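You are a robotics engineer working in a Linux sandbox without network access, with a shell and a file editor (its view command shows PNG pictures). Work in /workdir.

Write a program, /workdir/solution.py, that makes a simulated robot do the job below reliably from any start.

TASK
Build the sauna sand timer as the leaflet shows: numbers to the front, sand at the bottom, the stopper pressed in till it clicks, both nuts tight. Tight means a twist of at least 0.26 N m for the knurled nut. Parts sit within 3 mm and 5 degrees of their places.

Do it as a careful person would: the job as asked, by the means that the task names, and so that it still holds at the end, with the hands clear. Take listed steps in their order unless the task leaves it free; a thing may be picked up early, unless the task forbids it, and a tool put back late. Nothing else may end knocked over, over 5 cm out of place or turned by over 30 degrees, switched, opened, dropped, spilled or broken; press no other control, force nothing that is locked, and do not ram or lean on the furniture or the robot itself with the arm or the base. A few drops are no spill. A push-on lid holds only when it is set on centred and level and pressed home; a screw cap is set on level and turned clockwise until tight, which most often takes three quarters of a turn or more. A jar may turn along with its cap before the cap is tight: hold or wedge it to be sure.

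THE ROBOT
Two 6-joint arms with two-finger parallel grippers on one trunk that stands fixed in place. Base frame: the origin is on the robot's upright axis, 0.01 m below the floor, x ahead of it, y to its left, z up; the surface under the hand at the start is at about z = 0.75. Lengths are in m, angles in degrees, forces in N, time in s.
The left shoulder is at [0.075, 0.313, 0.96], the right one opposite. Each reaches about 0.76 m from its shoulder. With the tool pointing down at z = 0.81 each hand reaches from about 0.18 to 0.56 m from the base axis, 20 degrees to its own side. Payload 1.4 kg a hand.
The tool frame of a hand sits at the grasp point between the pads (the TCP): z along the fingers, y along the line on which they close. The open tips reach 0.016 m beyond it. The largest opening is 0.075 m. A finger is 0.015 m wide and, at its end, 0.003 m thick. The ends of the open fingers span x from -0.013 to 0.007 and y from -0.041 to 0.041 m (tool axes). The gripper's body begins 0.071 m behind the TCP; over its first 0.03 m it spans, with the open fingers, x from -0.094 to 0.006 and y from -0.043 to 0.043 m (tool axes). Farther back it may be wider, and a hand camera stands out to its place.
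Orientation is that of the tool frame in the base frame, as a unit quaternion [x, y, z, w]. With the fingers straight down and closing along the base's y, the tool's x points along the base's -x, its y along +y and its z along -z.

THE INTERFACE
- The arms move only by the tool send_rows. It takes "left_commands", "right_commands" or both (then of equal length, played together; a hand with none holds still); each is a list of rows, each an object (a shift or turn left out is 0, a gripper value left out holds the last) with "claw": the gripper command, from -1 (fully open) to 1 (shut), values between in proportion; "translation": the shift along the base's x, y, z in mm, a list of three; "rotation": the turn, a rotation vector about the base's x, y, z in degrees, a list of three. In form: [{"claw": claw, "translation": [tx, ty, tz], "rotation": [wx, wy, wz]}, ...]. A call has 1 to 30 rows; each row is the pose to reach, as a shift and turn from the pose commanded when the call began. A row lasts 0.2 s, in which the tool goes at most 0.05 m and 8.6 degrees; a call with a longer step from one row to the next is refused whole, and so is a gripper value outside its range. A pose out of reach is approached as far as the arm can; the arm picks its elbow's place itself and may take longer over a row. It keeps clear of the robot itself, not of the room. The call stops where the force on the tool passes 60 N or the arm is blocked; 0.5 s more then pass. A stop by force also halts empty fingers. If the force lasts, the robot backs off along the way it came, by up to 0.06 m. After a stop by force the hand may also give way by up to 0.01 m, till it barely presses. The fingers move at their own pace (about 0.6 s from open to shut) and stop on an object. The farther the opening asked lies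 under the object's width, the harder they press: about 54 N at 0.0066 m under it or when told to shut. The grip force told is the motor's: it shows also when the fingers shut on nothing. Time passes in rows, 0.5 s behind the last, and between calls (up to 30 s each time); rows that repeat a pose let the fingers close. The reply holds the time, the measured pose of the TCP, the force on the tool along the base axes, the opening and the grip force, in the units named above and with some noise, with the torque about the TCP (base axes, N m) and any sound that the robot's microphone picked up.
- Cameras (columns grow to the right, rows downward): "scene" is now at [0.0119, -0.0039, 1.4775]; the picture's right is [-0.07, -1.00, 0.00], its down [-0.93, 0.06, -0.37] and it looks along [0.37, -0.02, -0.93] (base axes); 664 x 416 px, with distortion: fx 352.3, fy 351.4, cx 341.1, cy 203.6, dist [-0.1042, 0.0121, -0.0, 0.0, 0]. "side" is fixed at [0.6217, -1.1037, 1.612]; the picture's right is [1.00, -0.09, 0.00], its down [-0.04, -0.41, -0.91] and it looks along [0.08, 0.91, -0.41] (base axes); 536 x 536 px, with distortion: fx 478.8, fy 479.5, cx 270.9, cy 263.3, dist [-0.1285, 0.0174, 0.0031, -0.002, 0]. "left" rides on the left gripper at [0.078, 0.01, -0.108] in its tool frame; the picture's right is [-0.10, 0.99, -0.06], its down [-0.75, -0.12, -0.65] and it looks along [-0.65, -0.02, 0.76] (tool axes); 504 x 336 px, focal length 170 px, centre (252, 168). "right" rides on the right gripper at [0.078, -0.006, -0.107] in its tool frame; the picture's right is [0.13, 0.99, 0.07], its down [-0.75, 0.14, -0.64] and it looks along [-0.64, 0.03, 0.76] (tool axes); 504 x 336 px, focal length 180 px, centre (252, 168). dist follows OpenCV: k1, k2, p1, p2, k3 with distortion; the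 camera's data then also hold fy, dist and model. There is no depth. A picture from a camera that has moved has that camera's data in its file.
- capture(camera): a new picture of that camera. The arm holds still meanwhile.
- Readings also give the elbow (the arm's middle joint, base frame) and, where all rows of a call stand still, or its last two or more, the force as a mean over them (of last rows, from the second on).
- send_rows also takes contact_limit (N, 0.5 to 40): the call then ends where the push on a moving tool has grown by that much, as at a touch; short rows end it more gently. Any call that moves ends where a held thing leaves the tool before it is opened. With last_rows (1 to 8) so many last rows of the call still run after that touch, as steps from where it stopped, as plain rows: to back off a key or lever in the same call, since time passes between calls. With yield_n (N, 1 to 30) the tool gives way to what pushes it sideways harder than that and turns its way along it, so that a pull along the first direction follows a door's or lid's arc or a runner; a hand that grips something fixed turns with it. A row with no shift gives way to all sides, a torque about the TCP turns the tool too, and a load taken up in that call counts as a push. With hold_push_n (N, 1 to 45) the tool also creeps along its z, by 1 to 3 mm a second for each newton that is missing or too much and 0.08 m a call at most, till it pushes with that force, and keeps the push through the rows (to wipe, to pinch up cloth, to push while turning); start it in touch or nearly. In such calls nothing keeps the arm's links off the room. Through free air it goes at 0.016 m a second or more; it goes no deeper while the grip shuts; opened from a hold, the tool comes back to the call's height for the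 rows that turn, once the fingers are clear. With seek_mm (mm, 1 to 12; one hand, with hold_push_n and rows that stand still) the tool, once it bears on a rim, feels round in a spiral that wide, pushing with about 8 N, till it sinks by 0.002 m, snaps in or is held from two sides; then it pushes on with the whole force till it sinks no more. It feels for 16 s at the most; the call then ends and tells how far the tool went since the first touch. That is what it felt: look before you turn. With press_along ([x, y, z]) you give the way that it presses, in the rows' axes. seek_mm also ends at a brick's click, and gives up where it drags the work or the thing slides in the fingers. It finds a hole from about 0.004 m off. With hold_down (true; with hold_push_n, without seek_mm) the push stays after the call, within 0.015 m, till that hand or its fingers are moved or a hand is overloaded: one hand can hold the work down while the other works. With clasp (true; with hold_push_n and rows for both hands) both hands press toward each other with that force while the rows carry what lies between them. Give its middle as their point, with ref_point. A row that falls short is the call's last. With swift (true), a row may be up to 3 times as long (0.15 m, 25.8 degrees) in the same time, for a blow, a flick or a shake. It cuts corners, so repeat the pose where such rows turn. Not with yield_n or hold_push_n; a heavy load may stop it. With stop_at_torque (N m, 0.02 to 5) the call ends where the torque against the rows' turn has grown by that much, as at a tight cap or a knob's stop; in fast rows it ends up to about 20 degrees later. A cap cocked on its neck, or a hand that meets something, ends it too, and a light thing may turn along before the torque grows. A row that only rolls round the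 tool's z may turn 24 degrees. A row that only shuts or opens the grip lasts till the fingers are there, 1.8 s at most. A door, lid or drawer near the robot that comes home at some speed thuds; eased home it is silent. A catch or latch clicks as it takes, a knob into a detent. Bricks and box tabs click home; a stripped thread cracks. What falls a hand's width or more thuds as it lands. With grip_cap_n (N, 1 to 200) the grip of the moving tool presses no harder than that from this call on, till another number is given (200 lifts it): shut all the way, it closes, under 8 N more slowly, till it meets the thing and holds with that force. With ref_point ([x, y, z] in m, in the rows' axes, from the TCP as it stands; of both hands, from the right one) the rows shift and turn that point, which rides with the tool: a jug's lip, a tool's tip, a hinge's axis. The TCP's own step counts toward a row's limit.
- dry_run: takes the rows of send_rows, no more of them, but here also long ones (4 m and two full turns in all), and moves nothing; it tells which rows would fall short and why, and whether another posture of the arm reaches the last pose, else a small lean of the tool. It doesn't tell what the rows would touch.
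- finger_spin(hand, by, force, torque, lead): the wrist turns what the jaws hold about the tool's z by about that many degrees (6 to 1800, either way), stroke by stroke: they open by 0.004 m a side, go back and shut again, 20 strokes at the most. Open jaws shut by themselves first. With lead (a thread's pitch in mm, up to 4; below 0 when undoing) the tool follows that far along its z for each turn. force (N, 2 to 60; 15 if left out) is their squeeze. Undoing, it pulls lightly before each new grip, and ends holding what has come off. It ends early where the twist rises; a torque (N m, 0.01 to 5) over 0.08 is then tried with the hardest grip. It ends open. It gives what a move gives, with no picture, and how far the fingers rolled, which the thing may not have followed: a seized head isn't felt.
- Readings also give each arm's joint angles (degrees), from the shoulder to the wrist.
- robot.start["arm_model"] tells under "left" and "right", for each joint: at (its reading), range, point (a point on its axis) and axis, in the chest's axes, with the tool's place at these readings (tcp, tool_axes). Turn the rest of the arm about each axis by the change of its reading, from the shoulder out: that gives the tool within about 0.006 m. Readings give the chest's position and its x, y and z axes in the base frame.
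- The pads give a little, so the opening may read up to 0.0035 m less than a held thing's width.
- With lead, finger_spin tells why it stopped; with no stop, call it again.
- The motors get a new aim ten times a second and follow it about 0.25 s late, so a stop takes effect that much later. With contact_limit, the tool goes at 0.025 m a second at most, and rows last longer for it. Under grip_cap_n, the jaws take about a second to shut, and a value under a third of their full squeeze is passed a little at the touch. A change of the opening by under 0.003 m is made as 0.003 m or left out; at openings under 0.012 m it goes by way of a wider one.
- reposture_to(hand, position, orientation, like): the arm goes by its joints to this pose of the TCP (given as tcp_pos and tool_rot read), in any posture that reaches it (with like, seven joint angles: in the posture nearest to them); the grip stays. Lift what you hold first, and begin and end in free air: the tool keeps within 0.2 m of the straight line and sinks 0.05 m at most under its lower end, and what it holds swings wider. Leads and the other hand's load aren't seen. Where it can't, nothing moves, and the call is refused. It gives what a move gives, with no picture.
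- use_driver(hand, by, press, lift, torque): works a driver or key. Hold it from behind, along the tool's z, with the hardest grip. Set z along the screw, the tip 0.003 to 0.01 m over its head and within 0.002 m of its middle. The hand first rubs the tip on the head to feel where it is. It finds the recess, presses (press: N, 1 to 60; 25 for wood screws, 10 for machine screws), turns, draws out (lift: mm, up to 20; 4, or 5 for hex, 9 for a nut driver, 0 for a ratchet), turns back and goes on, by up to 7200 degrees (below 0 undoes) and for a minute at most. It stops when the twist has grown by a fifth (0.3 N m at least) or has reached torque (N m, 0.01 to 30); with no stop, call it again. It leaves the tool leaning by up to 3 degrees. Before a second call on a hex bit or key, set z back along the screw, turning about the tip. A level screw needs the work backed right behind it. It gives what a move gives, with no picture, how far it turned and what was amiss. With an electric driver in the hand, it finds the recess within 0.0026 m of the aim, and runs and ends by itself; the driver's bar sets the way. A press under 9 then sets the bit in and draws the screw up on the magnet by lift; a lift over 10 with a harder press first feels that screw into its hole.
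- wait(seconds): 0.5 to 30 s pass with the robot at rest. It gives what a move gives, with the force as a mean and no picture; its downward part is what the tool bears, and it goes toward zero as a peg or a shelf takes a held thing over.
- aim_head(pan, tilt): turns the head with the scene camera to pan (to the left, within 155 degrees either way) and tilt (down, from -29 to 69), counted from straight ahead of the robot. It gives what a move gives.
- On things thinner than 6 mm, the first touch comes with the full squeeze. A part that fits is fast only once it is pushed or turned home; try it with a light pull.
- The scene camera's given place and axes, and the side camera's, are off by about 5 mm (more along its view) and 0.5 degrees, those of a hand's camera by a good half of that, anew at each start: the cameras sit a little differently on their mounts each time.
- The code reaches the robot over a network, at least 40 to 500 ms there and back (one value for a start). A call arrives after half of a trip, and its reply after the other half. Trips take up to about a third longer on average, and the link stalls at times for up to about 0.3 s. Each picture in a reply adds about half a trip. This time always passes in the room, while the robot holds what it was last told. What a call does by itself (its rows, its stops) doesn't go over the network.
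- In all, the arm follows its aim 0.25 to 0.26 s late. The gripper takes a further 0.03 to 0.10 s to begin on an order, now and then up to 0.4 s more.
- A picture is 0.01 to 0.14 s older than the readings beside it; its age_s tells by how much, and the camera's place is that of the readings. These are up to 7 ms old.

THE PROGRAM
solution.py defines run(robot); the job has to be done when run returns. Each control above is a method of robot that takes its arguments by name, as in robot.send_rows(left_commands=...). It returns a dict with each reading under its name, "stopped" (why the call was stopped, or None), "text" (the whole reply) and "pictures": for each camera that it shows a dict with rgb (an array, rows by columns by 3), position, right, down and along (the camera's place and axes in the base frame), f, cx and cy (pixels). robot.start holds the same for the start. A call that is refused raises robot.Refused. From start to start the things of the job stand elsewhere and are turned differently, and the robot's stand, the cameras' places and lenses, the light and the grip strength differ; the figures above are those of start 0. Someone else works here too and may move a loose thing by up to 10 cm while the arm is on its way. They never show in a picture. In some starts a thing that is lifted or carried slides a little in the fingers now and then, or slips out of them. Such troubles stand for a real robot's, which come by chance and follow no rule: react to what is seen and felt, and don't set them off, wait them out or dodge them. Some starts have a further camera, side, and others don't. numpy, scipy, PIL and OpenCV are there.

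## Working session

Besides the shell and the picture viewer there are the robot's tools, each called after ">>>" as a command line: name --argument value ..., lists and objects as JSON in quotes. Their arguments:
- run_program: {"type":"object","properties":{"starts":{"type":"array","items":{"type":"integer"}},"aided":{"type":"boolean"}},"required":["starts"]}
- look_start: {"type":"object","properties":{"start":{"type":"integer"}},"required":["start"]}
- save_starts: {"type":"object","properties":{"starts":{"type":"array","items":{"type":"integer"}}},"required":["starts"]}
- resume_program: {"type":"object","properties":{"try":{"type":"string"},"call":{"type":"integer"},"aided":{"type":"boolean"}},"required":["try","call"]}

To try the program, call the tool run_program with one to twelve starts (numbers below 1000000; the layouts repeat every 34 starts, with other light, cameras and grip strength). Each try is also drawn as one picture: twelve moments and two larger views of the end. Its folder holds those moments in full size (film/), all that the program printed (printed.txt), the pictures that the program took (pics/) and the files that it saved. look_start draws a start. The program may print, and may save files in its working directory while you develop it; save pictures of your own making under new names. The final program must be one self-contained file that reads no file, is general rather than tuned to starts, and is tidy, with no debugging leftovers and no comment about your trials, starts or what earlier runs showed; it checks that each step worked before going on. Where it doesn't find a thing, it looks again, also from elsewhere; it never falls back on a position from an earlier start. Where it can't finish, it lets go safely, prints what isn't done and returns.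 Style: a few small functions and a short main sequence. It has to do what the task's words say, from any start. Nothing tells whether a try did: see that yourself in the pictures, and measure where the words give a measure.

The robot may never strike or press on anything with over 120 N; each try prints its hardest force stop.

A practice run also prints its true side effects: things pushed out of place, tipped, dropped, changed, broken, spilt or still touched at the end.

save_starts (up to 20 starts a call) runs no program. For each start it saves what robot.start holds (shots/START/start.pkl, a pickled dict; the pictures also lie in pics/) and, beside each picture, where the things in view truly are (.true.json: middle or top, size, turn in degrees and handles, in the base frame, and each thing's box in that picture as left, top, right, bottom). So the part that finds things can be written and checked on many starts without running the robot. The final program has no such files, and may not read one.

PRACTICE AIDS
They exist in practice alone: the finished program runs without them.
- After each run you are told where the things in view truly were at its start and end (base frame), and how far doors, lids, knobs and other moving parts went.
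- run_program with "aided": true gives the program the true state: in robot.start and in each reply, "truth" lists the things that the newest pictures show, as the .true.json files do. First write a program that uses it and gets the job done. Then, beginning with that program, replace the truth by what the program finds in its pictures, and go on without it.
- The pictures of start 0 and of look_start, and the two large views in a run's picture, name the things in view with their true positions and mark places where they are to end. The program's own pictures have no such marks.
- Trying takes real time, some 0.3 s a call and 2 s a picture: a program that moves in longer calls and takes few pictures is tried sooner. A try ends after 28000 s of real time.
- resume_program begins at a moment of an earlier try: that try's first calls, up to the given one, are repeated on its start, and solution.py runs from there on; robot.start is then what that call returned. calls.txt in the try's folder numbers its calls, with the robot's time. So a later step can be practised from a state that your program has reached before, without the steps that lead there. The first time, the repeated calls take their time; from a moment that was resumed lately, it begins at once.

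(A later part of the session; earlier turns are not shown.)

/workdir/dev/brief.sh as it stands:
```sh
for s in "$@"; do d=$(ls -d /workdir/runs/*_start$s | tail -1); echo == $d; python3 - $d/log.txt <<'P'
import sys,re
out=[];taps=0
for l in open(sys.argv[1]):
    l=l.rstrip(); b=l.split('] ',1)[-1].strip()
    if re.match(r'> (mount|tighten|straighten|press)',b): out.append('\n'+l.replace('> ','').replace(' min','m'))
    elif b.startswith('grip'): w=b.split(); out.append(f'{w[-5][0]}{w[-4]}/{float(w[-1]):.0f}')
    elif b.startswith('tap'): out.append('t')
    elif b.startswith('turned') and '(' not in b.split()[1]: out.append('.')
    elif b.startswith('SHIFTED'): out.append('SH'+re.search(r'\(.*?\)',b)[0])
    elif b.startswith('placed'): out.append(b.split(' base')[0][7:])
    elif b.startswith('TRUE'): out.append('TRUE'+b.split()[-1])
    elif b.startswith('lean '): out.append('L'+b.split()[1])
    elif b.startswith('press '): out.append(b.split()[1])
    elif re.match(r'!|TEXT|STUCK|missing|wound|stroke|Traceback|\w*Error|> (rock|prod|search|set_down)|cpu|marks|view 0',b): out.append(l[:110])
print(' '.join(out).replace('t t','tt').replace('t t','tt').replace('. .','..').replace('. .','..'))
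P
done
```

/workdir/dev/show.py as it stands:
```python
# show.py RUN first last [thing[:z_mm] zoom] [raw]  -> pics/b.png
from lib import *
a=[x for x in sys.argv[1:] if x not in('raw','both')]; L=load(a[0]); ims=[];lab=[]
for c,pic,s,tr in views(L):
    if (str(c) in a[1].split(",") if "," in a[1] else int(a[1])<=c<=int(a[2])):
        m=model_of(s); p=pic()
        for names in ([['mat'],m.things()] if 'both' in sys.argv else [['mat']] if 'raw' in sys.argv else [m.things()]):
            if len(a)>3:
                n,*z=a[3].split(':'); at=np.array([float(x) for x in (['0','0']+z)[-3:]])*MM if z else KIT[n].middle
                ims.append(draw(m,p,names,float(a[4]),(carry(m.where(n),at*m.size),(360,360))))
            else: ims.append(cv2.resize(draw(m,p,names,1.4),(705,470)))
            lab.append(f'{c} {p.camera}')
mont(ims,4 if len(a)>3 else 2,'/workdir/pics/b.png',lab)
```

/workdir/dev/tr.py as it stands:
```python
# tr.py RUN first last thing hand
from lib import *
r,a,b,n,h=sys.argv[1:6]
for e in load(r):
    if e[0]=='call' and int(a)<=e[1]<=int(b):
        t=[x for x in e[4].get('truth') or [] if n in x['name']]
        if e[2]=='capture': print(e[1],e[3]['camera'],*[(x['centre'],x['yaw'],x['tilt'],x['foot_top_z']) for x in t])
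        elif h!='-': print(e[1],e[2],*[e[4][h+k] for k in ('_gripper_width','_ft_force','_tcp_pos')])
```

```bash
cd /workdir/dev; export OMP_NUM_THREADS=1 OPENBLAS_NUM_THREADS=1; python tr.py 064_start212 529 600 nut - ; python show.py 064_start212 "561,562,573,574," 0 "nut 2" 4 both
```

```text
529 left ([0.485, 0.029, 0.815], -92.0, 0, [0.764, 0.866]) ([0.465, 0.083, 0.898], -172.0, 0, [0.889, 0.906]) ([0.327, -0.246, 0.765], -67.0, 0, [0.757, 0.774])
533 scene ([0.485, 0.029, 0.815], -92.0, 0, [0.764, 0.866]) ([0.465, 0.083, 0.898], -172.0, 0, [0.889, 0.906]) ([0.327, -0.246, 0.765], -67.0, 0, [0.757, 0.774])
537 right ([0.485, 0.029, 0.815], -92.0, 0, [0.764, 0.866]) ([0.465, 0.083, 0.898], -172.0, 0, [0.889, 0.906]) ([0.327, -0.246, 0.765], -67.0, 0, [0.757, 0.774])
540 right ([0.485, 0.029, 0.815], -92.0, 0, [0.764, 0.866]) ([0.465, 0.083, 0.898], -172.0, 0, [0.889, 0.906]) ([0.327, -0.246, 0.765], -67.0, 0, [0.757, 0.774])
546 right ([0.485, 0.029, 0.815], -92.0, 0, [0.764, 0.866]) ([0.465, 0.083, 0.898], -172.0, 0, [0.889, 0.906]) ([0.326, -0.246, 0.805], -66.0, 0, [0.797, 0.814])
552 right ([0.485, 0.029, 0.815], -92.0, 0, [0.764, 0.866]) ([0.465, 0.083, 0.898], -172.0, 0, [0.889, 0.906]) ([0.461, -0.023, 0.911], -23.0, 1, [0.902, 0.92])
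553 left ([0.485, 0.029, 0.815], -92.0, 0, [0.764, 0.866]) ([0.465, 0.083, 0.898], -172.0, 0, [0.889, 0.906]) ([0.461, -0.023, 0.911], -23.0, 1, [0.902, 0.92])
561 right ([0.482, 0.031, 0.819], -92.0, 6, [0.767, 0.871]) ([0.465, 0.09, 0.898], -171.0, 3, [0.889, 0.908]) ([0.462, -0.023, 0.913], -24.0, 1, [0.904, 0.922])
562 left ([0.482, 0.031, 0.819], -92.0, 6, [0.767, 0.871]) ([0.465, 0.09, 0.898], -171.0, 3, [0.889, 0.908]) ([0.462, -0.023, 0.913], -24.0, 1, [0.904, 0.922])
573 right ([0.49, 0.03, 0.819], -92.0, 7, [0.767, 0.871]) ([0.465, 0.09, 0.898], -171.0, 3, [0.889, 0.908]) ([0.462, -0.017, 0.911], -67.0, 3, [0.902, 0.921])
574 left ([0.49, 0.03, 0.819], -92.0, 7, [0.767, 0.871]) ([0.465, 0.09, 0.898], -171.0, 3, [0.889, 0.908]) ([0.462, -0.017, 0.911], -67.0, 3, [0.902, 0.921])
583 scene ([0.49, 0.03, 0.819], -92.0, 7, [0.767, 0.871]) ([0.465, 0.09, 0.898], -171.0, 3, [0.889, 0.908]) ([0.462, -0.017, 0.911], -67.0, 3, [0.902, 0.921])
587 right ([0.49, 0.03, 0.819], -92.0, 7, [0.767, 0.871]) ([0.465, 0.09, 0.898], -171.0, 3, [0.889, 0.908]) ([0.462, -0.017, 0.911], -67.0, 3, [0.902, 0.921])
592 left ([0.49, 0.03, 0.819], -92.0, 7, [0.767, 0.871]) ([0.465, 0.09, 0.898], -171.0, 3, [0.889, 0.908]) ([0.462, -0.017, 0.911], -67.0, 3, [0.902, 0.921])
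598 left ([0.49, 0.03, 0.819], -92.0, 7, [0.767, 0.871]) ([0.465, 0.09, 0.898], -171.0, 3, [0.889, 0.908]) ([0.462, -0.017, 0.911], -67.0, 3, [0.902, 0.921])
```

View /workdir/pics/b.png

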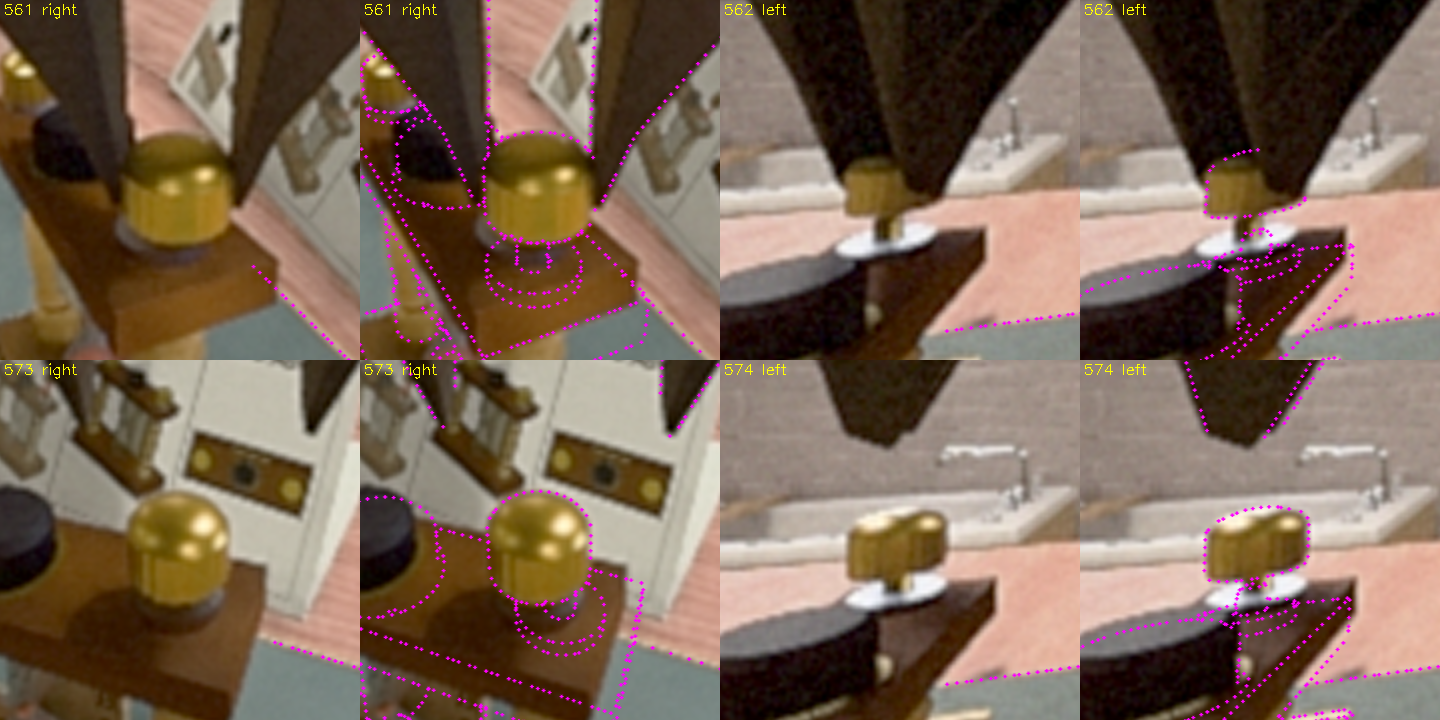

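```bash
cd /workdir; cat src/30_kit.py | sed -n 1,107p
```

```text
# ---------------------------------------------------------------- the kit and the hands
# Sizes in mm for a kit of size 1. Each thing's frame sits in the middle of its foot;
# on the board and the base, x runs to the robot's right and y away from it.

RODS = ((-56, -3), (56, -3))
SEAT, SLOT = (0, -3), (0, 20.2)
BASE_TOP, ROD_TOP, PEG_TOP = 20, 146.4, 30
JIG, GLASS_HOLDER, SCALE_HOLDER = (0, 33.5), (-190, 90.5), (-300, 90.5)
SPINDLE_PEGS, WASHER_PEGS, RAILS = ((-290, -50), (-190, -50)), ((240, 0), (310, 0)), ((210, 97), (280, 97))


def mirrored(half):
    """A whole profile from its lower half."""
    return half + [(r, 2 * half[-1][1] - z) for r, z in half[-2::-1]]


def board_shape():
    board = Shape(3).outline(oblong(711.4, 311.4, 0))
    for side in (1, -1):
        board.box(12, 46, 0, 8.7, (side * 81.7, JIG[1]))
        for row in (1, -1):
            board.box(40, 12, 0, 8.7, (side * 55, JIG[1] + row * 37.7))
    for spindle_peg, washer_peg, rail in zip(SPINDLE_PEGS, WASHER_PEGS, RAILS):
        board.turned([(3.6, 0), (3.6, PEG_TOP)], spindle_peg, 16).turned([(7, 0), (7, 8)], washer_peg, 16)
        board.box(10, 60, 0, 8, rail)
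    return board.box(50, 50, 0, 15.9, GLASS_HOLDER).box(70, 30, 0, 15.8, SCALE_HOLDER)


def base_shape():
    base = Shape(1.5).box(150, 62, 0, BASE_TOP)
    for rod in RODS:
        base.turned([(3.95, BASE_TOP), (3.95, ROD_TOP - 2.6), (3.1, ROD_TOP)], rod, 24)
    return base.outline(circle(13.55, BASE_TOP, SEAT)).outline(oblong(50.9, 6, BASE_TOP, SLOT))


def ticks_shape():
    """The middle lines of the ticks that are printed on the scale's front."""
    starts = [(x, -2.5, z) for x in (-22, 14) for z in (24.3, 39.3, 54.3)]
    return Shape(1).edges(starts, np.add(starts, (8, 0, 0)), [(0, -1, 0)] * 2)


def crossbar_shape():
    crossbar = Shape(1.5).box(150, 44, 0, 14).outline(circle(13.9, 14)).outline(circle(19.2, 14))
    crossbar.solids.clear()
    for side in (1, -1):
        crossbar.outline(circle(4.6, 14, (side * 56, 0)))
        for length, width, at in ((62, 44, (side * 44, 0)), (28, 8, (0, side * 18))):
            crossbar.solid(np.vstack([oblong(length, width, z, at) for z in (0, 14)]))
    return crossbar


def finger_shape(side):
    finger, mirror = Shape(), np.array([1, side, 1])
    for line in ([(7.3, 0, 14), (7.3, 1.7, 12.6), (7.1, 6.3, -12.2), (7.9, 12.5, -29.2), (7.8, 20.6, -48.2)],
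                 [(10.3, 20, -54.2), (12.6, 18.8, -60.2)],
                 [(-4.6, 0, 15.8), (-18.6, 0, -0.2), (-31.6, 0, -21.2), (-39.9, 0, -34.2)]):
        finger.edges(line[:-1] * mirror, line[1:] * mirror, [(1, 0, 0), (1, 0, 0)])
    # The tip, the shank and the heel, each by its corners' x, thickness and z.
    for piece in ([(7.3, 2.7, 15.6), (-4.6, 2.7, 15.8), (-18.6, 0, 0), (7.3, 6.5, -13), (-27, 6.5, -13)],
                  [(7.3, 6, -11), (-25, 6, -11), (8, 21, -50), (11, 20, -71), (-75, 24, -71)],
                  [(-45, 14, -38), (-98, 22, -62), (-98, 22, -74), (-45, 24, -74)]):
        finger.solid(np.vstack([piece * mirror, piece * np.array([1, 0, 1])]))
    return finger


def palm_shape():
    palm = Shape(4).box(102, 96, -101, -71, (-44, 0))
    return palm.hull(np.vstack([circle(34, z, (-44, 0), 8) for z in (-100, -200)]))


def camera_shape():
    return Shape(3).box(32, 46, -135, -100, (88, 0)).box(100, 30, -145, -115, (40, 0))


def leaflet_shape():
    """The room in which the leaflet may stand behind the board."""
    return Shape(8).hull([(x, y, z) for x in (-300, 300) for y, z in ((195, 0), (265, 255), (300, 255), (300, 0))])


SPINDLE = Shape(1.5).turned(mirrored([(10.5, 0), (10.5, 11.8), (8.15, 16.2), (10.44, 21), (8.66, 27.3),
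                                      (10.41, 40), (10.5, 50)])).outline(circle(4.4, 100))
WASHER = Shape(1.2).turned([(12, 0), (12, 4.3)]).outline(circle(4.4, 4.3))
NUT = Shape(1.2).turned([(13, 0), (13, 13), (11.4, 15.4), (5.5, 18)])
KIT = {
    "mat": Shape(3).outline(oblong(711.4, 311.4, 0)),
    "board": board_shape(),
    "base": base_shape(),
    "scale": Shape(1.5).box(50, 5, 0, 106),
    "ticks": ticks_shape(),
    "glass": Shape(1.5).turned([(12.3, 1.5), (12.3, 36.3)])
                       .turned(mirrored([(13, 0), (13, 40.2), (6.7, 52), (2.9, 58)]), opaque=False),
    "spindle 1": SPINDLE, "spindle 2": SPINDLE,
    "crossbar": crossbar_shape(),
    "stopper": Shape(1.5).turned([(12.6, 0), (13.3, 7), (17, 7), (17, 19.8), (13.8, 23)]),
    "washer 1": WASHER, "washer 2": WASHER,
    "nut 1": NUT, "nut 2": NUT,
}
BELONGS_TO = {"mat": "board", "ticks": "scale"}
PINCH, FINGERTIP = pose((0, 0, 0.008)), pose((0.007, 0, 0.014))
FINGER = {side: finger_shape(side) for side in (1, -1)}
FINGERS = {f"{hand} finger {side}": (hand, side) for hand in HANDS for side in (1, -1)}
FINGER_CLOUD = np.vstack([finger.cloud for finger in FINGER.values()])
PALM, CAMERA, LEAFLET = palm_shape(), camera_shape(), leaflet_shape()
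CHEST = Shape(8).box(40, 800, 860, 960, (140, 0))
SHAPES = {**KIT, **{name: FINGER[side] for name, (_, side) in FINGERS.items()}, "left": PALM, "right": PALM}
```

```bash
cd /workdir/dev; sh brief.sh 228 229 | cut -c1-900
```

```text
== /workdir/runs/064_start228

[16] mount scale 0.5m SH(-0.1 -0.4 -0.2) [23] marks [34] 0 l0.76/74 SH(-5.6 -0.1 -1.8) ttttttttttt [66] STUCK 4.01 (2.0 -1.2 6.3) tttttttttt TRUE1 True (0.9 20.5 6.3) (0.1 1.0) [102] marks [35] 1 
[102] straighten scale 6.5m L0.48 
[105] mount glass 6.6m l0.96/50 TRUE1 t TRUE1 True (0.4 -2.1 6.7) (0.2 0.5) 
[144] mount spindle 1 8.3m l0.99/50 TRUE1 tt TRUE0 True (56.2 -2.3 20.1) (-0.2 0.0) 
[187] mount spindle 2 10.3m l1.0/50 t TRUE6 True (-56.3 -5.0 18.8) (-0.6 -0.4) 
[228] mount crossbar 12.5m r0.83/48 t [263] STUCK 11.43 (-0.8 -2.8 5.8) [268] STUCK 13.24 (-0.9 0.6 -0.3) True (0.1 -3.3 119.7) (-0.0 0.1) 
[280] mount stopper 14.6m l1.0/66 t True (0.3 -3.8 128.1) (-0.2 0.2) 
[316] press stopper 4 8 12 16 [331] TEXT ['heard: snap'] 20 
[333] mount washer 1 16.6m r0.92/54 t True (-56.8 -3.3 134.1) (-0.5 -0.3) 
[369] mount washer 2 17.9m r1.0/66 t True (55.4 -3.4 134.2) (-0.2 -0.4) 
[407] mount nut 1 19.3m l0.92/54 t TRUE6 True (-56.3 -3.0 145.1) (-0.3 -0.2) 
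[451] mount washer 2 21.2m 
[459] mount washer 2 21.4m [463] > search_for washer 2 r0.74/48 t True (55.5 -3.0 135.6) (0.5 3.7) 
[512] mount nut 1 23.3m 
[512] tighten nut 1 23.3m [512] stroke left 224 82.0 ................ [588] wound 8 True 0.5 0.05 138.01 
[590] mount washer 2 29.4m 
[594] mount nut 2 29.5m r0.98/66 t TRUE6 True (55.7 -4.2 142.7) (0.1 -0.2) 
[635] tighten nut 2 31.3m [635] stroke right 144 58.0 . [661] wound 1 False 0.29 0.05 144.43 TRUE6 [671] wound 2 True 0.41 0.05 144.4 
[673] mount scale 33.2m 
[673] straighten scale 33.2m L4.18 [677] > prod_scale L4.46 TRUE5 L3.96 TRUE3 L4.12 L4.0 TRUE2 L-0.86 [702] ! prod_scale the scale can't be seen in its slot [702] ! straighten scale the scale can't be seen in its slot 
[703] mount scale 34.4m 
[703] straighten scale 34.4m TRUE0 L-0.8 [708] cpu 90
== /workdir/runs/064_start229

[16] mount scale 0.5m [24] marks [32] 0 
[24] mount spindle 1 0.8m l1.0/50 t True (-190.0 -50.1 0.4) (0.0 -0.2) l0.21/50 [74] > set_down scale [97] marks [] 0 r0.69/26 t TRUE6 True (0.4 20.3 8.5) (-0.0 4.8) [138] marks [37] 1 
[138] straighten scale 5.3m L4.63 [142] > prod_scale TRUE5 L4.13 TRUE4 L2.84 L2.99 TRUE0 L0.36 L-1.38 
[170] mount glass 6.4m l0.98/50 t True (0.1 -2.5 7.6) (0.5 0.7) 
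[206] mount spindle 1 7.8m l0.96/42 SH(14.1 0.2 16.2) t True (56.6 -2.9 20.2) (-0.1 0.2) 
[246] mount spindle 2 9.2m l1.0/50 t [276] STUCK 106.01 (0.7 0.9 4.8) [282] STUCK 107.6 (0.3 0.8 6.0) TRUE6 True (-55.8 -5.1 19.0) (-0.5 -1.0) 
[296] mount crossbar 11.4m r0.38/55 tt True (-0.0 -3.3 119.8) (0.0 -0.2) 
[342] mount stopper 13.2m l0.92/54 tt True (0.3 -4.2 127.0) (0.6 0.4) 
[383] press stopper 4 8 12 16 20 [402] TEXT ['heard: snap'] 24 
[404] mount washer 1 15.7m l0.84/42 t True (-56.5 -3.5 133.1) (-0.4 -0.4) 
[441] mount washer 2 16.8m r0.91/54 tt True (55.7 -3.7 133.6) (0.0 -0.2) 
[477] mount nut 1 18.0m l0.91/54 t TRUE4 True (-56.1 -3.8 144.4) (-0.1 -0.5) 
[522] mount washer 2 19.8m 
[530] mount washer 2 20.0m [534] > search_for washer 2 [634] ! search_for washer 2 the washer 2 is nowhere to be seen [634] ! mount washer 2 the washer 2 is nowhere to be seen 
[634] mount washer 2 23.3m [636] > search_for washer 2 [736] ! search_for washer 2 the washer 2 is nowhere to be seen [736] ! mount washer 2 the washer 2 is nowhere to be seen 
[736] mount washer 2 26.4m [738] > search_for washer 2 [838] ! search_for washer 2 the washer 2 is nowhere to be seen [838] ! mount washer 2 the washer 2 is nowhere to be seen 
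[838] mount washer 2 29.6m [840] > search_for washer 2 [940] ! search_for washer 2 the washer 2 is nowhere to be seen [940] ! mount washer 2 the washer 2 is nowhere to be seen 
[940] mount washer 2 32.9m [942] > search_for washer 2 [1042] ! search_for washer 2 the washer 2 is nowhere to be seen [1042] ! mount washer 2 the washer 2 is nowhere to be seen 
[1042] mount washer 2 36.2m [1044] > search_for washer 2 [1144] ! search_for washer 2 the washer 2 is nowhere to be seen [1144] ! mount washer 2 the washer 2 is nowhere to be seen 
[1144] mount washer 2 39.4m [1146] > search_for washer 2 [1246] ! search_for washer 2 the washer 2 is nowhere to be seen [1246] ! mount washer 2 the washer 2 is nowhere to be seen [1246] cpu 253
```

```bash
cd /workdir/dev; export OMP_NUM_THREADS=1 OPENBLAS_NUM_THREADS=1; python tr.py 064_start229 470 530 washer - ; sed -n '/^\[477\] > mount nut 1/,/^\[530\]/p' ../runs/064_start229/log.txt | grep -v sight | cut -c1-150 | tail -32; python show.py 064_start229 "476,477,499,500,521,522,526," 0 "washer 2" 5 raw
```

```text
476 right ([0.551, 0.075, 0.876], -37.0, 0, [0.874, 0.879]) ([0.528, -0.028, 0.876], -66.0, 0, [0.874, 0.879])
477 left ([0.551, 0.075, 0.876], -37.0, 0, [0.874, 0.879]) ([0.528, -0.028, 0.876], -66.0, 0, [0.874, 0.879])
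483 scene ([0.551, 0.075, 0.876], -37.0, 0, [0.874, 0.879]) ([0.528, -0.028, 0.876], -66.0, 0, [0.874, 0.879])
488 left ([0.551, 0.075, 0.876], -37.0, 0, [0.874, 0.879]) ([0.528, -0.028, 0.876], -66.0, 0, [0.874, 0.879])
491 left ([0.551, 0.075, 0.876], -37.0, 0, [0.874, 0.879]) ([0.528, -0.028, 0.876], -66.0, 0, [0.874, 0.879])
498 left ([0.551, 0.075, 0.876], -37.0, 0, [0.874, 0.879]) ([0.528, -0.028, 0.876], -66.0, 0, [0.874, 0.879])
505 left ([0.551, 0.075, 0.876], -37.0, 0, [0.874, 0.879]) ([0.528, -0.028, 0.876], -66.0, 0, [0.874, 0.879])
506 right ([0.551, 0.075, 0.876], -37.0, 0, [0.874, 0.879]) ([0.528, -0.028, 0.876], -66.0, 0, [0.874, 0.879])
509 left ([0.551, 0.075, 0.876], -37.0, 0, [0.874, 0.879]) ([0.528, -0.028, 0.876], -66.0, 0, [0.874, 0.879])
510 right ([0.551, 0.075, 0.876], -37.0, 0, [0.874, 0.879]) ([0.528, -0.028, 0.876], -66.0, 0, [0.874, 0.879])
521 left ([0.55, 0.075, 0.876], -37.0, 0, [0.874, 0.879]) ([0.53, -0.025, 0.884], -75.0, 60, [0.871, 0.898])
522 right ([0.55, 0.075, 0.876], -37.0, 0, [0.874, 0.879]) ([0.53, -0.025, 0.884], -75.0, 60, [0.871, 0.898])
526 right ([0.55, 0.075, 0.876], -37.0, 0, [0.874, 0.879]) ([0.53, -0.025, 0.884], -75.0, 60, [0.871, 0.898])
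[489]    settle (-1.0 2.4 -2.6) 0.0 0.9 (0.0 -0.1 -0.1 -0.3 -0.1 -0.2)
[491] > confirm nut 1
[491] < confirm nut 1 True
[493]    settle (0.8 -1.6 3.3) 0.0 0.6 (0.0 0.2 -0.3 0.1 -0.0 -0.1)
[494]    settle (0.3 -1.1 0.9) 0.0 0.9 (-0.0 0.2 -0.4 0.3 -0.2 -0.2)
[495] width 24.35 23.4 22.2
[496] lifted (-3.1 3.7 30.8) (1.1 0.8 -0.0) (-0.8 0.7 -0.8)
[498] held (-0.7 -0.5 -0.3) (-0.1 0.1 0.0) at (249.4 -106.1 -99.1)
[498] spin 0.98
[498] > insert nut 1
[500] view 2.0
[502]    settle (-3.0 1.4 -9.2) 0.0 -0.2 (0.1 -0.5 -0.7 0.1 0.3 0.0)
[503]    settle (0.7 -0.6 1.0) 0.0 0.4 (0.0 -0.6 -0.3 -0.1 0.3 0.1)
[506] held (-0.6 -0.5 -0.0) (0.1 -0.0 -0.1) at (0.6 0.4 17.5)
[507]    settle (0.4 -0.3 -1.4) 0.0 -0.4 (-0.0 -0.7 -0.3 0.1 0.1 -0.0)
[510] held (-0.4 -0.5 -0.4) (0.2 -0.3 -0.1) at (0.5 -1.2 10.0)
[511] tap (0.0 0.0 0.0) (0.6 0.0 7.1) (-0.3 -0.6 0.0) (1.0 -0.4 0.1)
[512] turned (-0.9 -3.0 6.1) (0.8 1.3 0.4)
[513] pull 3 (0.5 -0.1 1.6) (-0.7 -0.1 -1.4)
[514] pull 4 (0.8 -0.1 2.2) (2.2 -0.3 -3.7)
[515] pull 5 (0.8 -0.1 2.2) (-0.4 0.3 -3.7)
[516] pull 6 (0.9 -0.4 2.5) (0.2 -0.1 -3.8)
[521] TRUE scale [0.556, 0.02, 0.806] 4
[522] > confirm nut 1
[522] < confirm nut 1 True
[522] placed True (-56.1 -3.8 144.4) (-0.1 -0.5) base (-0.3 31.5 0.0)
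[522] > mount washer 2 19.8 min
[522] > come_close washer 2
[526] > confirm washer 2
[526] < confirm washer 2 False
[526] > back_off
[530] > mount washer 2 20.0 min
```

```bash
cd /workdir/dev; export OMP_NUM_THREADS=1 OPENBLAS_NUM_THREADS=1; python tr.py 064_start228 400 710 washer - | awk '{k=$0; $1="";$2=""; if($0!=p) print k; p=$0}'; sed -n '/^\[407\] > mount nut 1/,/^\[459\]/p' ../runs/064_start228/log.txt | grep -v sight | cut -c1-150 | tail -26
```

```text
406 right ([0.46, 0.076, 0.879], 142.0, 1, [0.876, 0.881]) ([0.46, -0.034, 0.879], -64.0, 1, [0.876, 0.881])
450 left ([0.46, 0.075, 0.88], 108.0, 7, [0.876, 0.884]) ([0.461, -0.036, 0.887], -73.0, 39, [0.877, 0.897])
488 right ([0.46, 0.075, 0.881], 108.0, 7, [0.877, 0.885]) ([0.46, -0.037, 0.923], -76.0, 38, [0.913, 0.933])
493 right ([0.46, 0.075, 0.881], 108.0, 7, [0.877, 0.885]) ([0.459, -0.037, 0.897], -14.0, 1, [0.894, 0.899])
497 right ([0.46, 0.075, 0.881], 108.0, 7, [0.877, 0.885]) ([0.461, -0.035, 0.897], -14.0, 0, [0.895, 0.899])
505 right ([0.46, 0.075, 0.881], 108.0, 7, [0.877, 0.885]) ([0.46, -0.035, 0.88], -14.0, 7, [0.877, 0.884])
542 left ([0.46, 0.075, 0.881], 108.0, 7, [0.877, 0.885]) ([0.46, -0.035, 0.881], -14.0, 7, [0.877, 0.884])
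566 left ([0.461, 0.076, 0.88], 108.0, 6, [0.876, 0.883]) ([0.46, -0.035, 0.882], -15.0, 6, [0.879, 0.886])
584 left ([0.46, 0.076, 0.879], 106.0, 3, [0.876, 0.882]) ([0.459, -0.035, 0.885], -15.0, 3, [0.882, 0.888])
594 left ([0.46, 0.076, 0.879], 106.0, 3, [0.876, 0.882]) ([0.46, -0.035, 0.885], -15.0, 3, [0.882, 0.888])
611 right ([0.46, 0.076, 0.879], 105.0, 3, [0.876, 0.882]) ([0.459, -0.035, 0.885], -15.0, 3, [0.882, 0.888])
634 right ([0.46, 0.076, 0.879], 105.0, 3, [0.876, 0.882]) ([0.46, -0.036, 0.885], -45.0, 1, [0.883, 0.888])
650 right ([0.46, 0.076, 0.879], 105.0, 3, [0.876, 0.882]) ([0.46, -0.036, 0.885], -83.0, 1, [0.883, 0.887])
665 right ([0.46, 0.076, 0.879], 105.0, 3, [0.876, 0.882]) ([0.46, -0.035, 0.885], -102.0, 1, [0.883, 0.887])
677 right ([0.46, 0.076, 0.879], 105.0, 3, [0.876, 0.882]) ([0.46, -0.035, 0.885], -118.0, 1, [0.882, 0.887])
699 right ([0.46, 0.076, 0.879], 104.0, 3, [0.876, 0.882]) ([0.46, -0.035, 0.885], -118.0, 1, [0.883, 0.887])
[428] held (-0.6 -0.1 -0.3) (0.1 -0.1 -0.1) at (266.4 -118.2 -76.8)
[428] spin 1.0
[428] > insert nut 1
[430] view 2.17
[432]    settle (-1.6 0.3 -2.8) 0.0 -0.6 (-0.0 -0.2 -0.1 -0.1 0.2 0.1)
[435] held (-0.6 -0.1 -0.3) (-0.0 -0.4 0.0) at (0.3 -2.1 15.4)
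[436]    settle (1.5 0.1 1.3) 0.0 -0.2 (-0.0 -0.1 -0.2 0.1 -0.0 0.1)
[439] STRAYED 0.6 0.59 (3.8 0.6 3.4)
[439] STRAYED 0.6 0.6 (3.7 0.7 3.4)
[439] held (-0.7 -0.0 0.1) (-0.0 -0.3 0.0) at (-0.7 -0.1 12.4)
[440] tap (0.0 0.0 0.0) (0.4 -0.1 0.8) (-0.0 0.0 -0.1) (0.8 0.3 0.8)
[441] turned (0.1 -0.4 6.3) (-0.2 0.5 2.8)
[442] pull 3 (0.9 -0.1 1.4) (-1.1 0.5 -1.1)
[443] pull 4 (1.2 -0.2 1.7) (-1.2 0.8 -2.7)
[444] pull 5 (1.1 -0.2 2.8) (1.0 -0.1 -3.3)
[445] pull 6 (1.3 -0.0 2.9) (-1.2 0.9 -4.8)
[450] TRUE scale [0.478, 0.02, 0.804] 6
[451] > confirm nut 1
[451] < confirm nut 1 True
[451] placed True (-56.3 -3.0 145.1) (-0.3 -0.2) base (-1.1 32.6 0.0)
[451] > mount washer 2 21.2 min
[451] > come_close washer 2
[455] > confirm washer 2
[455] < confirm washer 2 False
[455] > back_off
[459] > mount washer 2 21.4 min
```

View /workdir/pics/b.png

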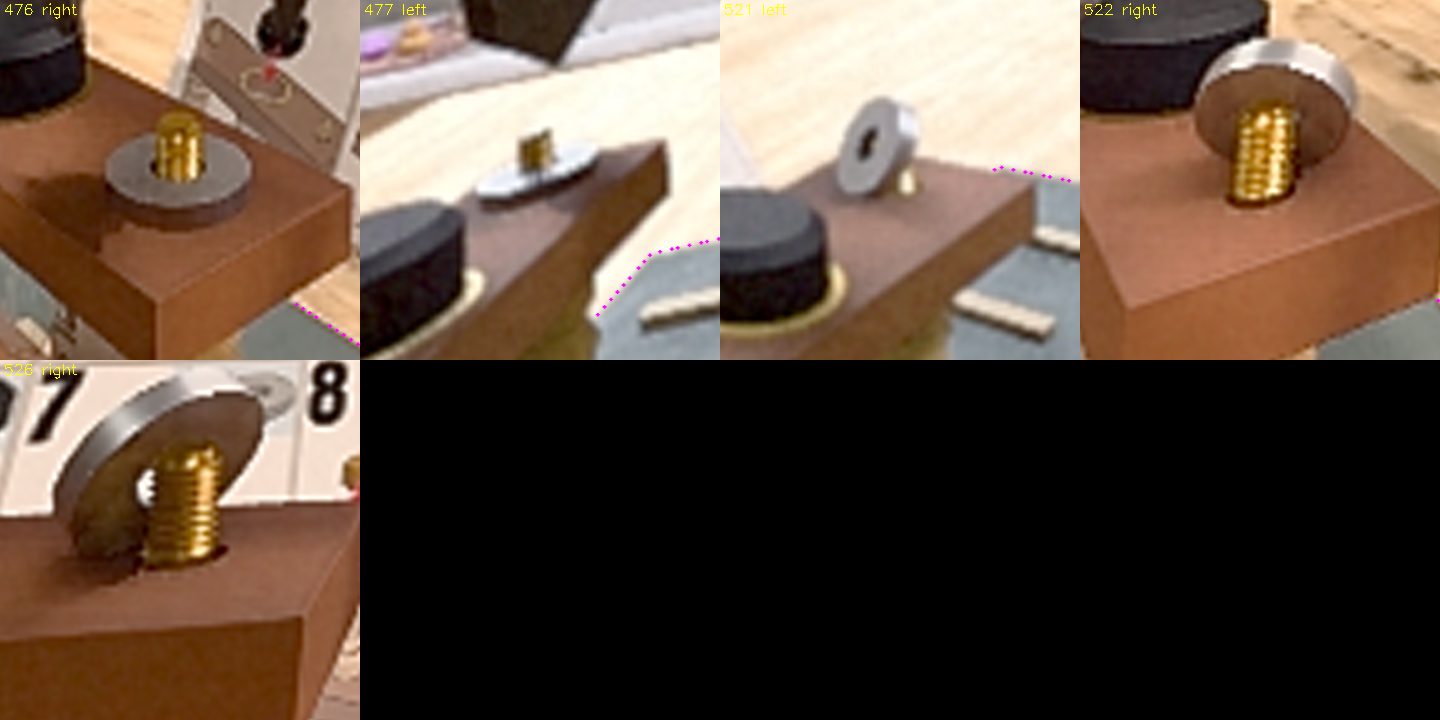

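```bash
cd /workdir/dev; export OMP_NUM_THREADS=1 OPENBLAS_NUM_THREADS=1; cat lib.py | head -60; cat dbg.py | head -90
```

```text
import sys; sys.path.insert(0,'/workdir/dev')
from u import *
import time
say=print
for _f in sorted(glob.glob('/workdir/src/*.py')): exec(compile(open(_f).read(),_f,'exec'))
def tpose(o,h): return pose(o[h+'_tcp_pos'],Rotation.from_quat(o[h+'_tool_rot']).as_matrix())
def draw(m,p,names,s=3,box=None):
    im=cv2.resize((255*(p.rgb[...,::-1]/255)**.7).astype(np.uint8),None,fx=s,fy=s,interpolation=cv2.INTER_CUBIC)
    for o in m.outlines([p],names):
        for u in o.uv: cv2.circle(im,tuple((((u+.5)*s-.5)*16).astype(int)),8 if s<4 else 20,(255,0,255),-1,cv2.LINE_AA,4)
    if box is not None:
        c=p.project(carry(inverse(m.camera_frame(p)[0]),box[0]))*s; im=cv2.getRectSubPix(im,box[1],tuple(np.round(c)+.5))
    return im if p.camera=='scene' else im[::-1,::-1].copy()

def rundir(r): return sorted(glob.glob(f'/workdir/runs/{r}'))[-1] if '_' in r else sorted(glob.glob(f'/workdir/runs/*_start{r}'))[-1]
def load(r): return pickle.load(open(rundir(r)+'/log.pkl','rb'))
def model_of(e):
    return revive(e[3])
def revive(v):
    m=Model(); vars(m).update(copy.deepcopy(v))
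    for h in HANDS:
        if h+' stray' not in m.values: m.put(h+' stray',np.zeros(3),np.zeros(3))
    return m
def views(L):
    "call number, picture, and the model as it was when the arm next moved"
    for i,e in enumerate(L):
        if e[0]=='call' and e[2]=='capture':
            s=next((x for x in L[i:] if x[0]=='snap' and x[2] in('send','end')),None)
            yield e[1],(lambda e=e:Picture(e[3]['camera'],e[4]['pictures'][e[3]['camera']])),s,e[4].get('truth')
def true_err(m,TT):
    out={}
    for n in KIT:
        c=[T for t,T in TT.items() if kind(t)==kind(n)]
        if n in m.values and c and n not in('board','base'):
            E=m.where(n,'base'); out[n]=min(((E[:3,3]-(inverse(TT['base'])@T)[:3,3])*1000 for T in c),key=np.linalg.norm)
    return out
def rig_at(L,c,tag=None):
    e=[x for x in L if x[0]=='snap' and x[1]==c and (tag is None or x[2].startswith(tag))][-1]
    rig=Rig.__new__(Rig); rig.model=model_of(e); vars(rig).update(copy.deepcopy(e[4])); rig.drive=lambda h,p,**k: print('drive',h,len(p)); return rig
def why(rig,hand,T):
    model,room,load=rig.model,Room(rig.model,hand),rig.load(hand)
    gap=lambda at,l=load: room.gap(lifted(at,-SAG),model.opening[hand],l)
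    print('ends',[(e[:3,3],gap(e),gap(e,None)) for e in (model.where(hand),T)])
    for height in room.floor+np.arange(0.05,0.4,0.04):
        path=route(model,hand,T,height); print(round(height-room.floor,2),[int(1000*gap(model.hand_at(hand,j))) for j in path])
def heading(T): return np.arctan2(T[1,0],T[0,0])
class Tape:
    "a robot that gives the recorded replies from a call on"
    Refused=KeyError
    def __init__(s,L,c): s.c=iter([e for e in L if e[0]=='call' and e[1]>=c])
    def __getattr__(s,n): return lambda **k: next(s.c)[4]
def looks(L):
    "the call number of each look's wait, its cameras and the truth"
    C=[e for e in L if e[0]=='call']
    for i,e in enumerate(C):
        if e[2]=='wait':
            cs=list(itertools.takewhile(lambda x:x[2]=='capture',C[i+1:]))
            if cs: yield e[1],[x[3]['camera'] for x in cs],{t['name']:t for x in cs for t in x[4].get('truth') or []}
def rig_for_look(L,c):
    rig=rig_at(L,c,'pic'); rig.robot=Tape(L,c); return rig

# ---- practice harness
import pickle, time, traceback, base64, zlib, os
np.set_printoptions(precision=2, suppress=True, linewidth=200)
_LOG = []; _TXT = open('log.txt', 'w')
def say(*a): a[0] is None or print(f'[{_Spy.calls}]', *[round(float(x), 2) if isinstance(x, (float, np.floating)) else '(' + ' '.join(f'{v:.1f}' for v in x.ravel()) + ')' if isinstance(x, np.ndarray) else x for x in a], file=_TXT, flush=True)
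_T0 = time.time(); _TROUBLES = [0]; _SC = [0]
class _Spy:
    calls = 0
    def __init__(s, robot): s.r = robot; s.extra = 'clock' not in robot.start; s.start = robot.wait(seconds=0.5) if s.extra else robot.start; s.Refused = robot.Refused
    def __getattr__(s, n):
        def f(**kw):
            if time.time() - _T0 > 60 * globals().get('MINUTES', 45) or _TROUBLES[0] > globals().get('TROUBLES', 2): raise RuntimeError('cap')
            o = getattr(s.r, n)(**kw); _Spy.calls += 1
            if n == 'capture' and o.get('truth'):
                for t in o['truth']:
                    if t['name'] == 'minute scale' and _RIG[0].model.parents.get('scale') == 'base' and _SC[-1] != (t['centre'], t['tilt']): _SC.append((t['centre'], t['tilt'])); say('TRUE scale', *_SC[-1])
            _LOG.append(('call', _Spy.calls, n, kw, dict(o)))
            if n != 'capture':
                extra = [l for l in o['text'].split('\n') if not l.startswith(('clock', 'left_', 'right_', 'chest', 'head pan', 'left joints', 'right joints', 'truth', 'stops so far'))]
                if extra: say('TEXT', extra)
            return o
        return f
_RIG = [None]
def snap(tag):
    rig = _RIG[0]; d = {k: v for k, v in vars(rig).items() if k not in ('robot', 'model', 'reply')}
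    _LOG.append(('snap', _Spy.calls, tag, copy.deepcopy({k: v for k, v in vars(rig.model).items() if k != 'parts'}), copy.deepcopy(d)))
_send = Rig.send
def _s(self, *a, **k):
    snap('send'); return _send(self, *a, **k)
Rig.send = _s
_pic = Rig.picture
def _p(self, *a, **k):
    snap('pic'); return _pic(self, *a, **k)
Rig.picture = _p
_init = Rig.__init__
def _i(self, robot):
    _init(self, robot); _RIG[0] = self
    if _STATE:
        _Spy.calls, m, d = pickle.loads(zlib.decompress(base64.b64decode(_STATE[min(_STATE, key=lambda c: abs(c - robot.start['clock']))]))); vars(self.model).update(m); vars(self).update(d); self.take_in(robot.start); _Spy.calls += robot.extra
Rig.__init__ = _i
def _trace(name):
    g = globals()[name]
    def f(*a, **k):
        args = [x for x in a if isinstance(x, str)]; t = time.process_time(); snap(name + ' ' + ' '.join(args)); say('>', name, *args, *([f'{(time.time() - _T0) / 60:.1f} min'] if name in ('mount', 'tighten', 'straighten') else [])); _TROUBLES[0] += name == 'back_off'
        try: r = g(*a, **k)
        except Trouble as e: say('!', name, *args, e); raise
        if isinstance(r, (bool, np.bool_)): say('<', name, *args, r)
        return r
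    globals()[name] = f; f.__name__ = name
for _n in _TRACE:
    if _n in globals(): _trace(_n)
STEPS = [(n, s and globals()[s.__name__]) for n, s in STEPS]
_survey, _fit, _STEP, _insert = survey, fit, [0], insert
def survey(rig):
    if 'board' not in rig.model.values: _survey(rig)
def fit(rig, name, finish):
    if rig.model.parts[name] == ON_PEG: return _fit(rig, name, finish)
    _STEP[0] += 1
    if _STEP[0] <= getattr(rig, 'stage', 0) or _STEP[0] in globals().get('SKIP', ()): return
    if 'DROP' in globals():
        try: _fit(rig, name, None)
        except Trouble:
            for h in HANDS:
                if rig.load(h): let_go(rig, rig.load(h)[0])
    else: _fit(rig, name, finish)
    rig.stage = _STEP[0]
    if _STEP[0] == 14 and globals().get('FORWARD'):
        say('FORWARD test'); hand, touch = prodding_pose(rig.model, 1); make_finger(rig, hand)
        goal = lambda d: place_of(rig.model, 'scale') @ pose((0, d, 0)) @ touch
        rig.travel(hand, goal(STAND_OFF))
        for d in (12, 4, 0, -2, -4, -6, -7):
            if lean_of_scale(rig, hand) < -2.5 * MM: break
            rig.nudge(hand, 0.8 * (goal(d * MM) - rig.model.where(hand))[:3, 3])
        rig.slide(hand, pose((goal(STAND_OFF) - goal(0))[:3, 3]) @ rig.command(hand), 0.004)
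        _fit(rig, name, finish)
def insert(rig, name, spin):
    if name in globals().get('DROP', ()):
        DROP.remove(name); hand = rig.model.parents[name]; d = np.random.default_rng(_Spy.calls).normal(size=2) * 0.006
        rig.rise(hand, 0.06); rig.open(hand, rig.model.opening[hand] + 0.008)
        rig.rise(hand, 0.07); rig.shut(hand, 20); raise Trouble('DROPPED')
    _insert(rig, name, spin)
_run = run
def run(robot):
    global _T0; _T0 = time.time()
    _LOG.append(('call', 0, 'start', {}, dict(robot.start)))
    try: _run(_Spy(robot))
    except Exception: say(traceback.format_exc()); print(traceback.format_exc()[-200:])
    finally:
        snap('end'); say('cpu', round(time.process_time())); pickle.dump(_LOG, open('log.pkl', 'wb'))
```

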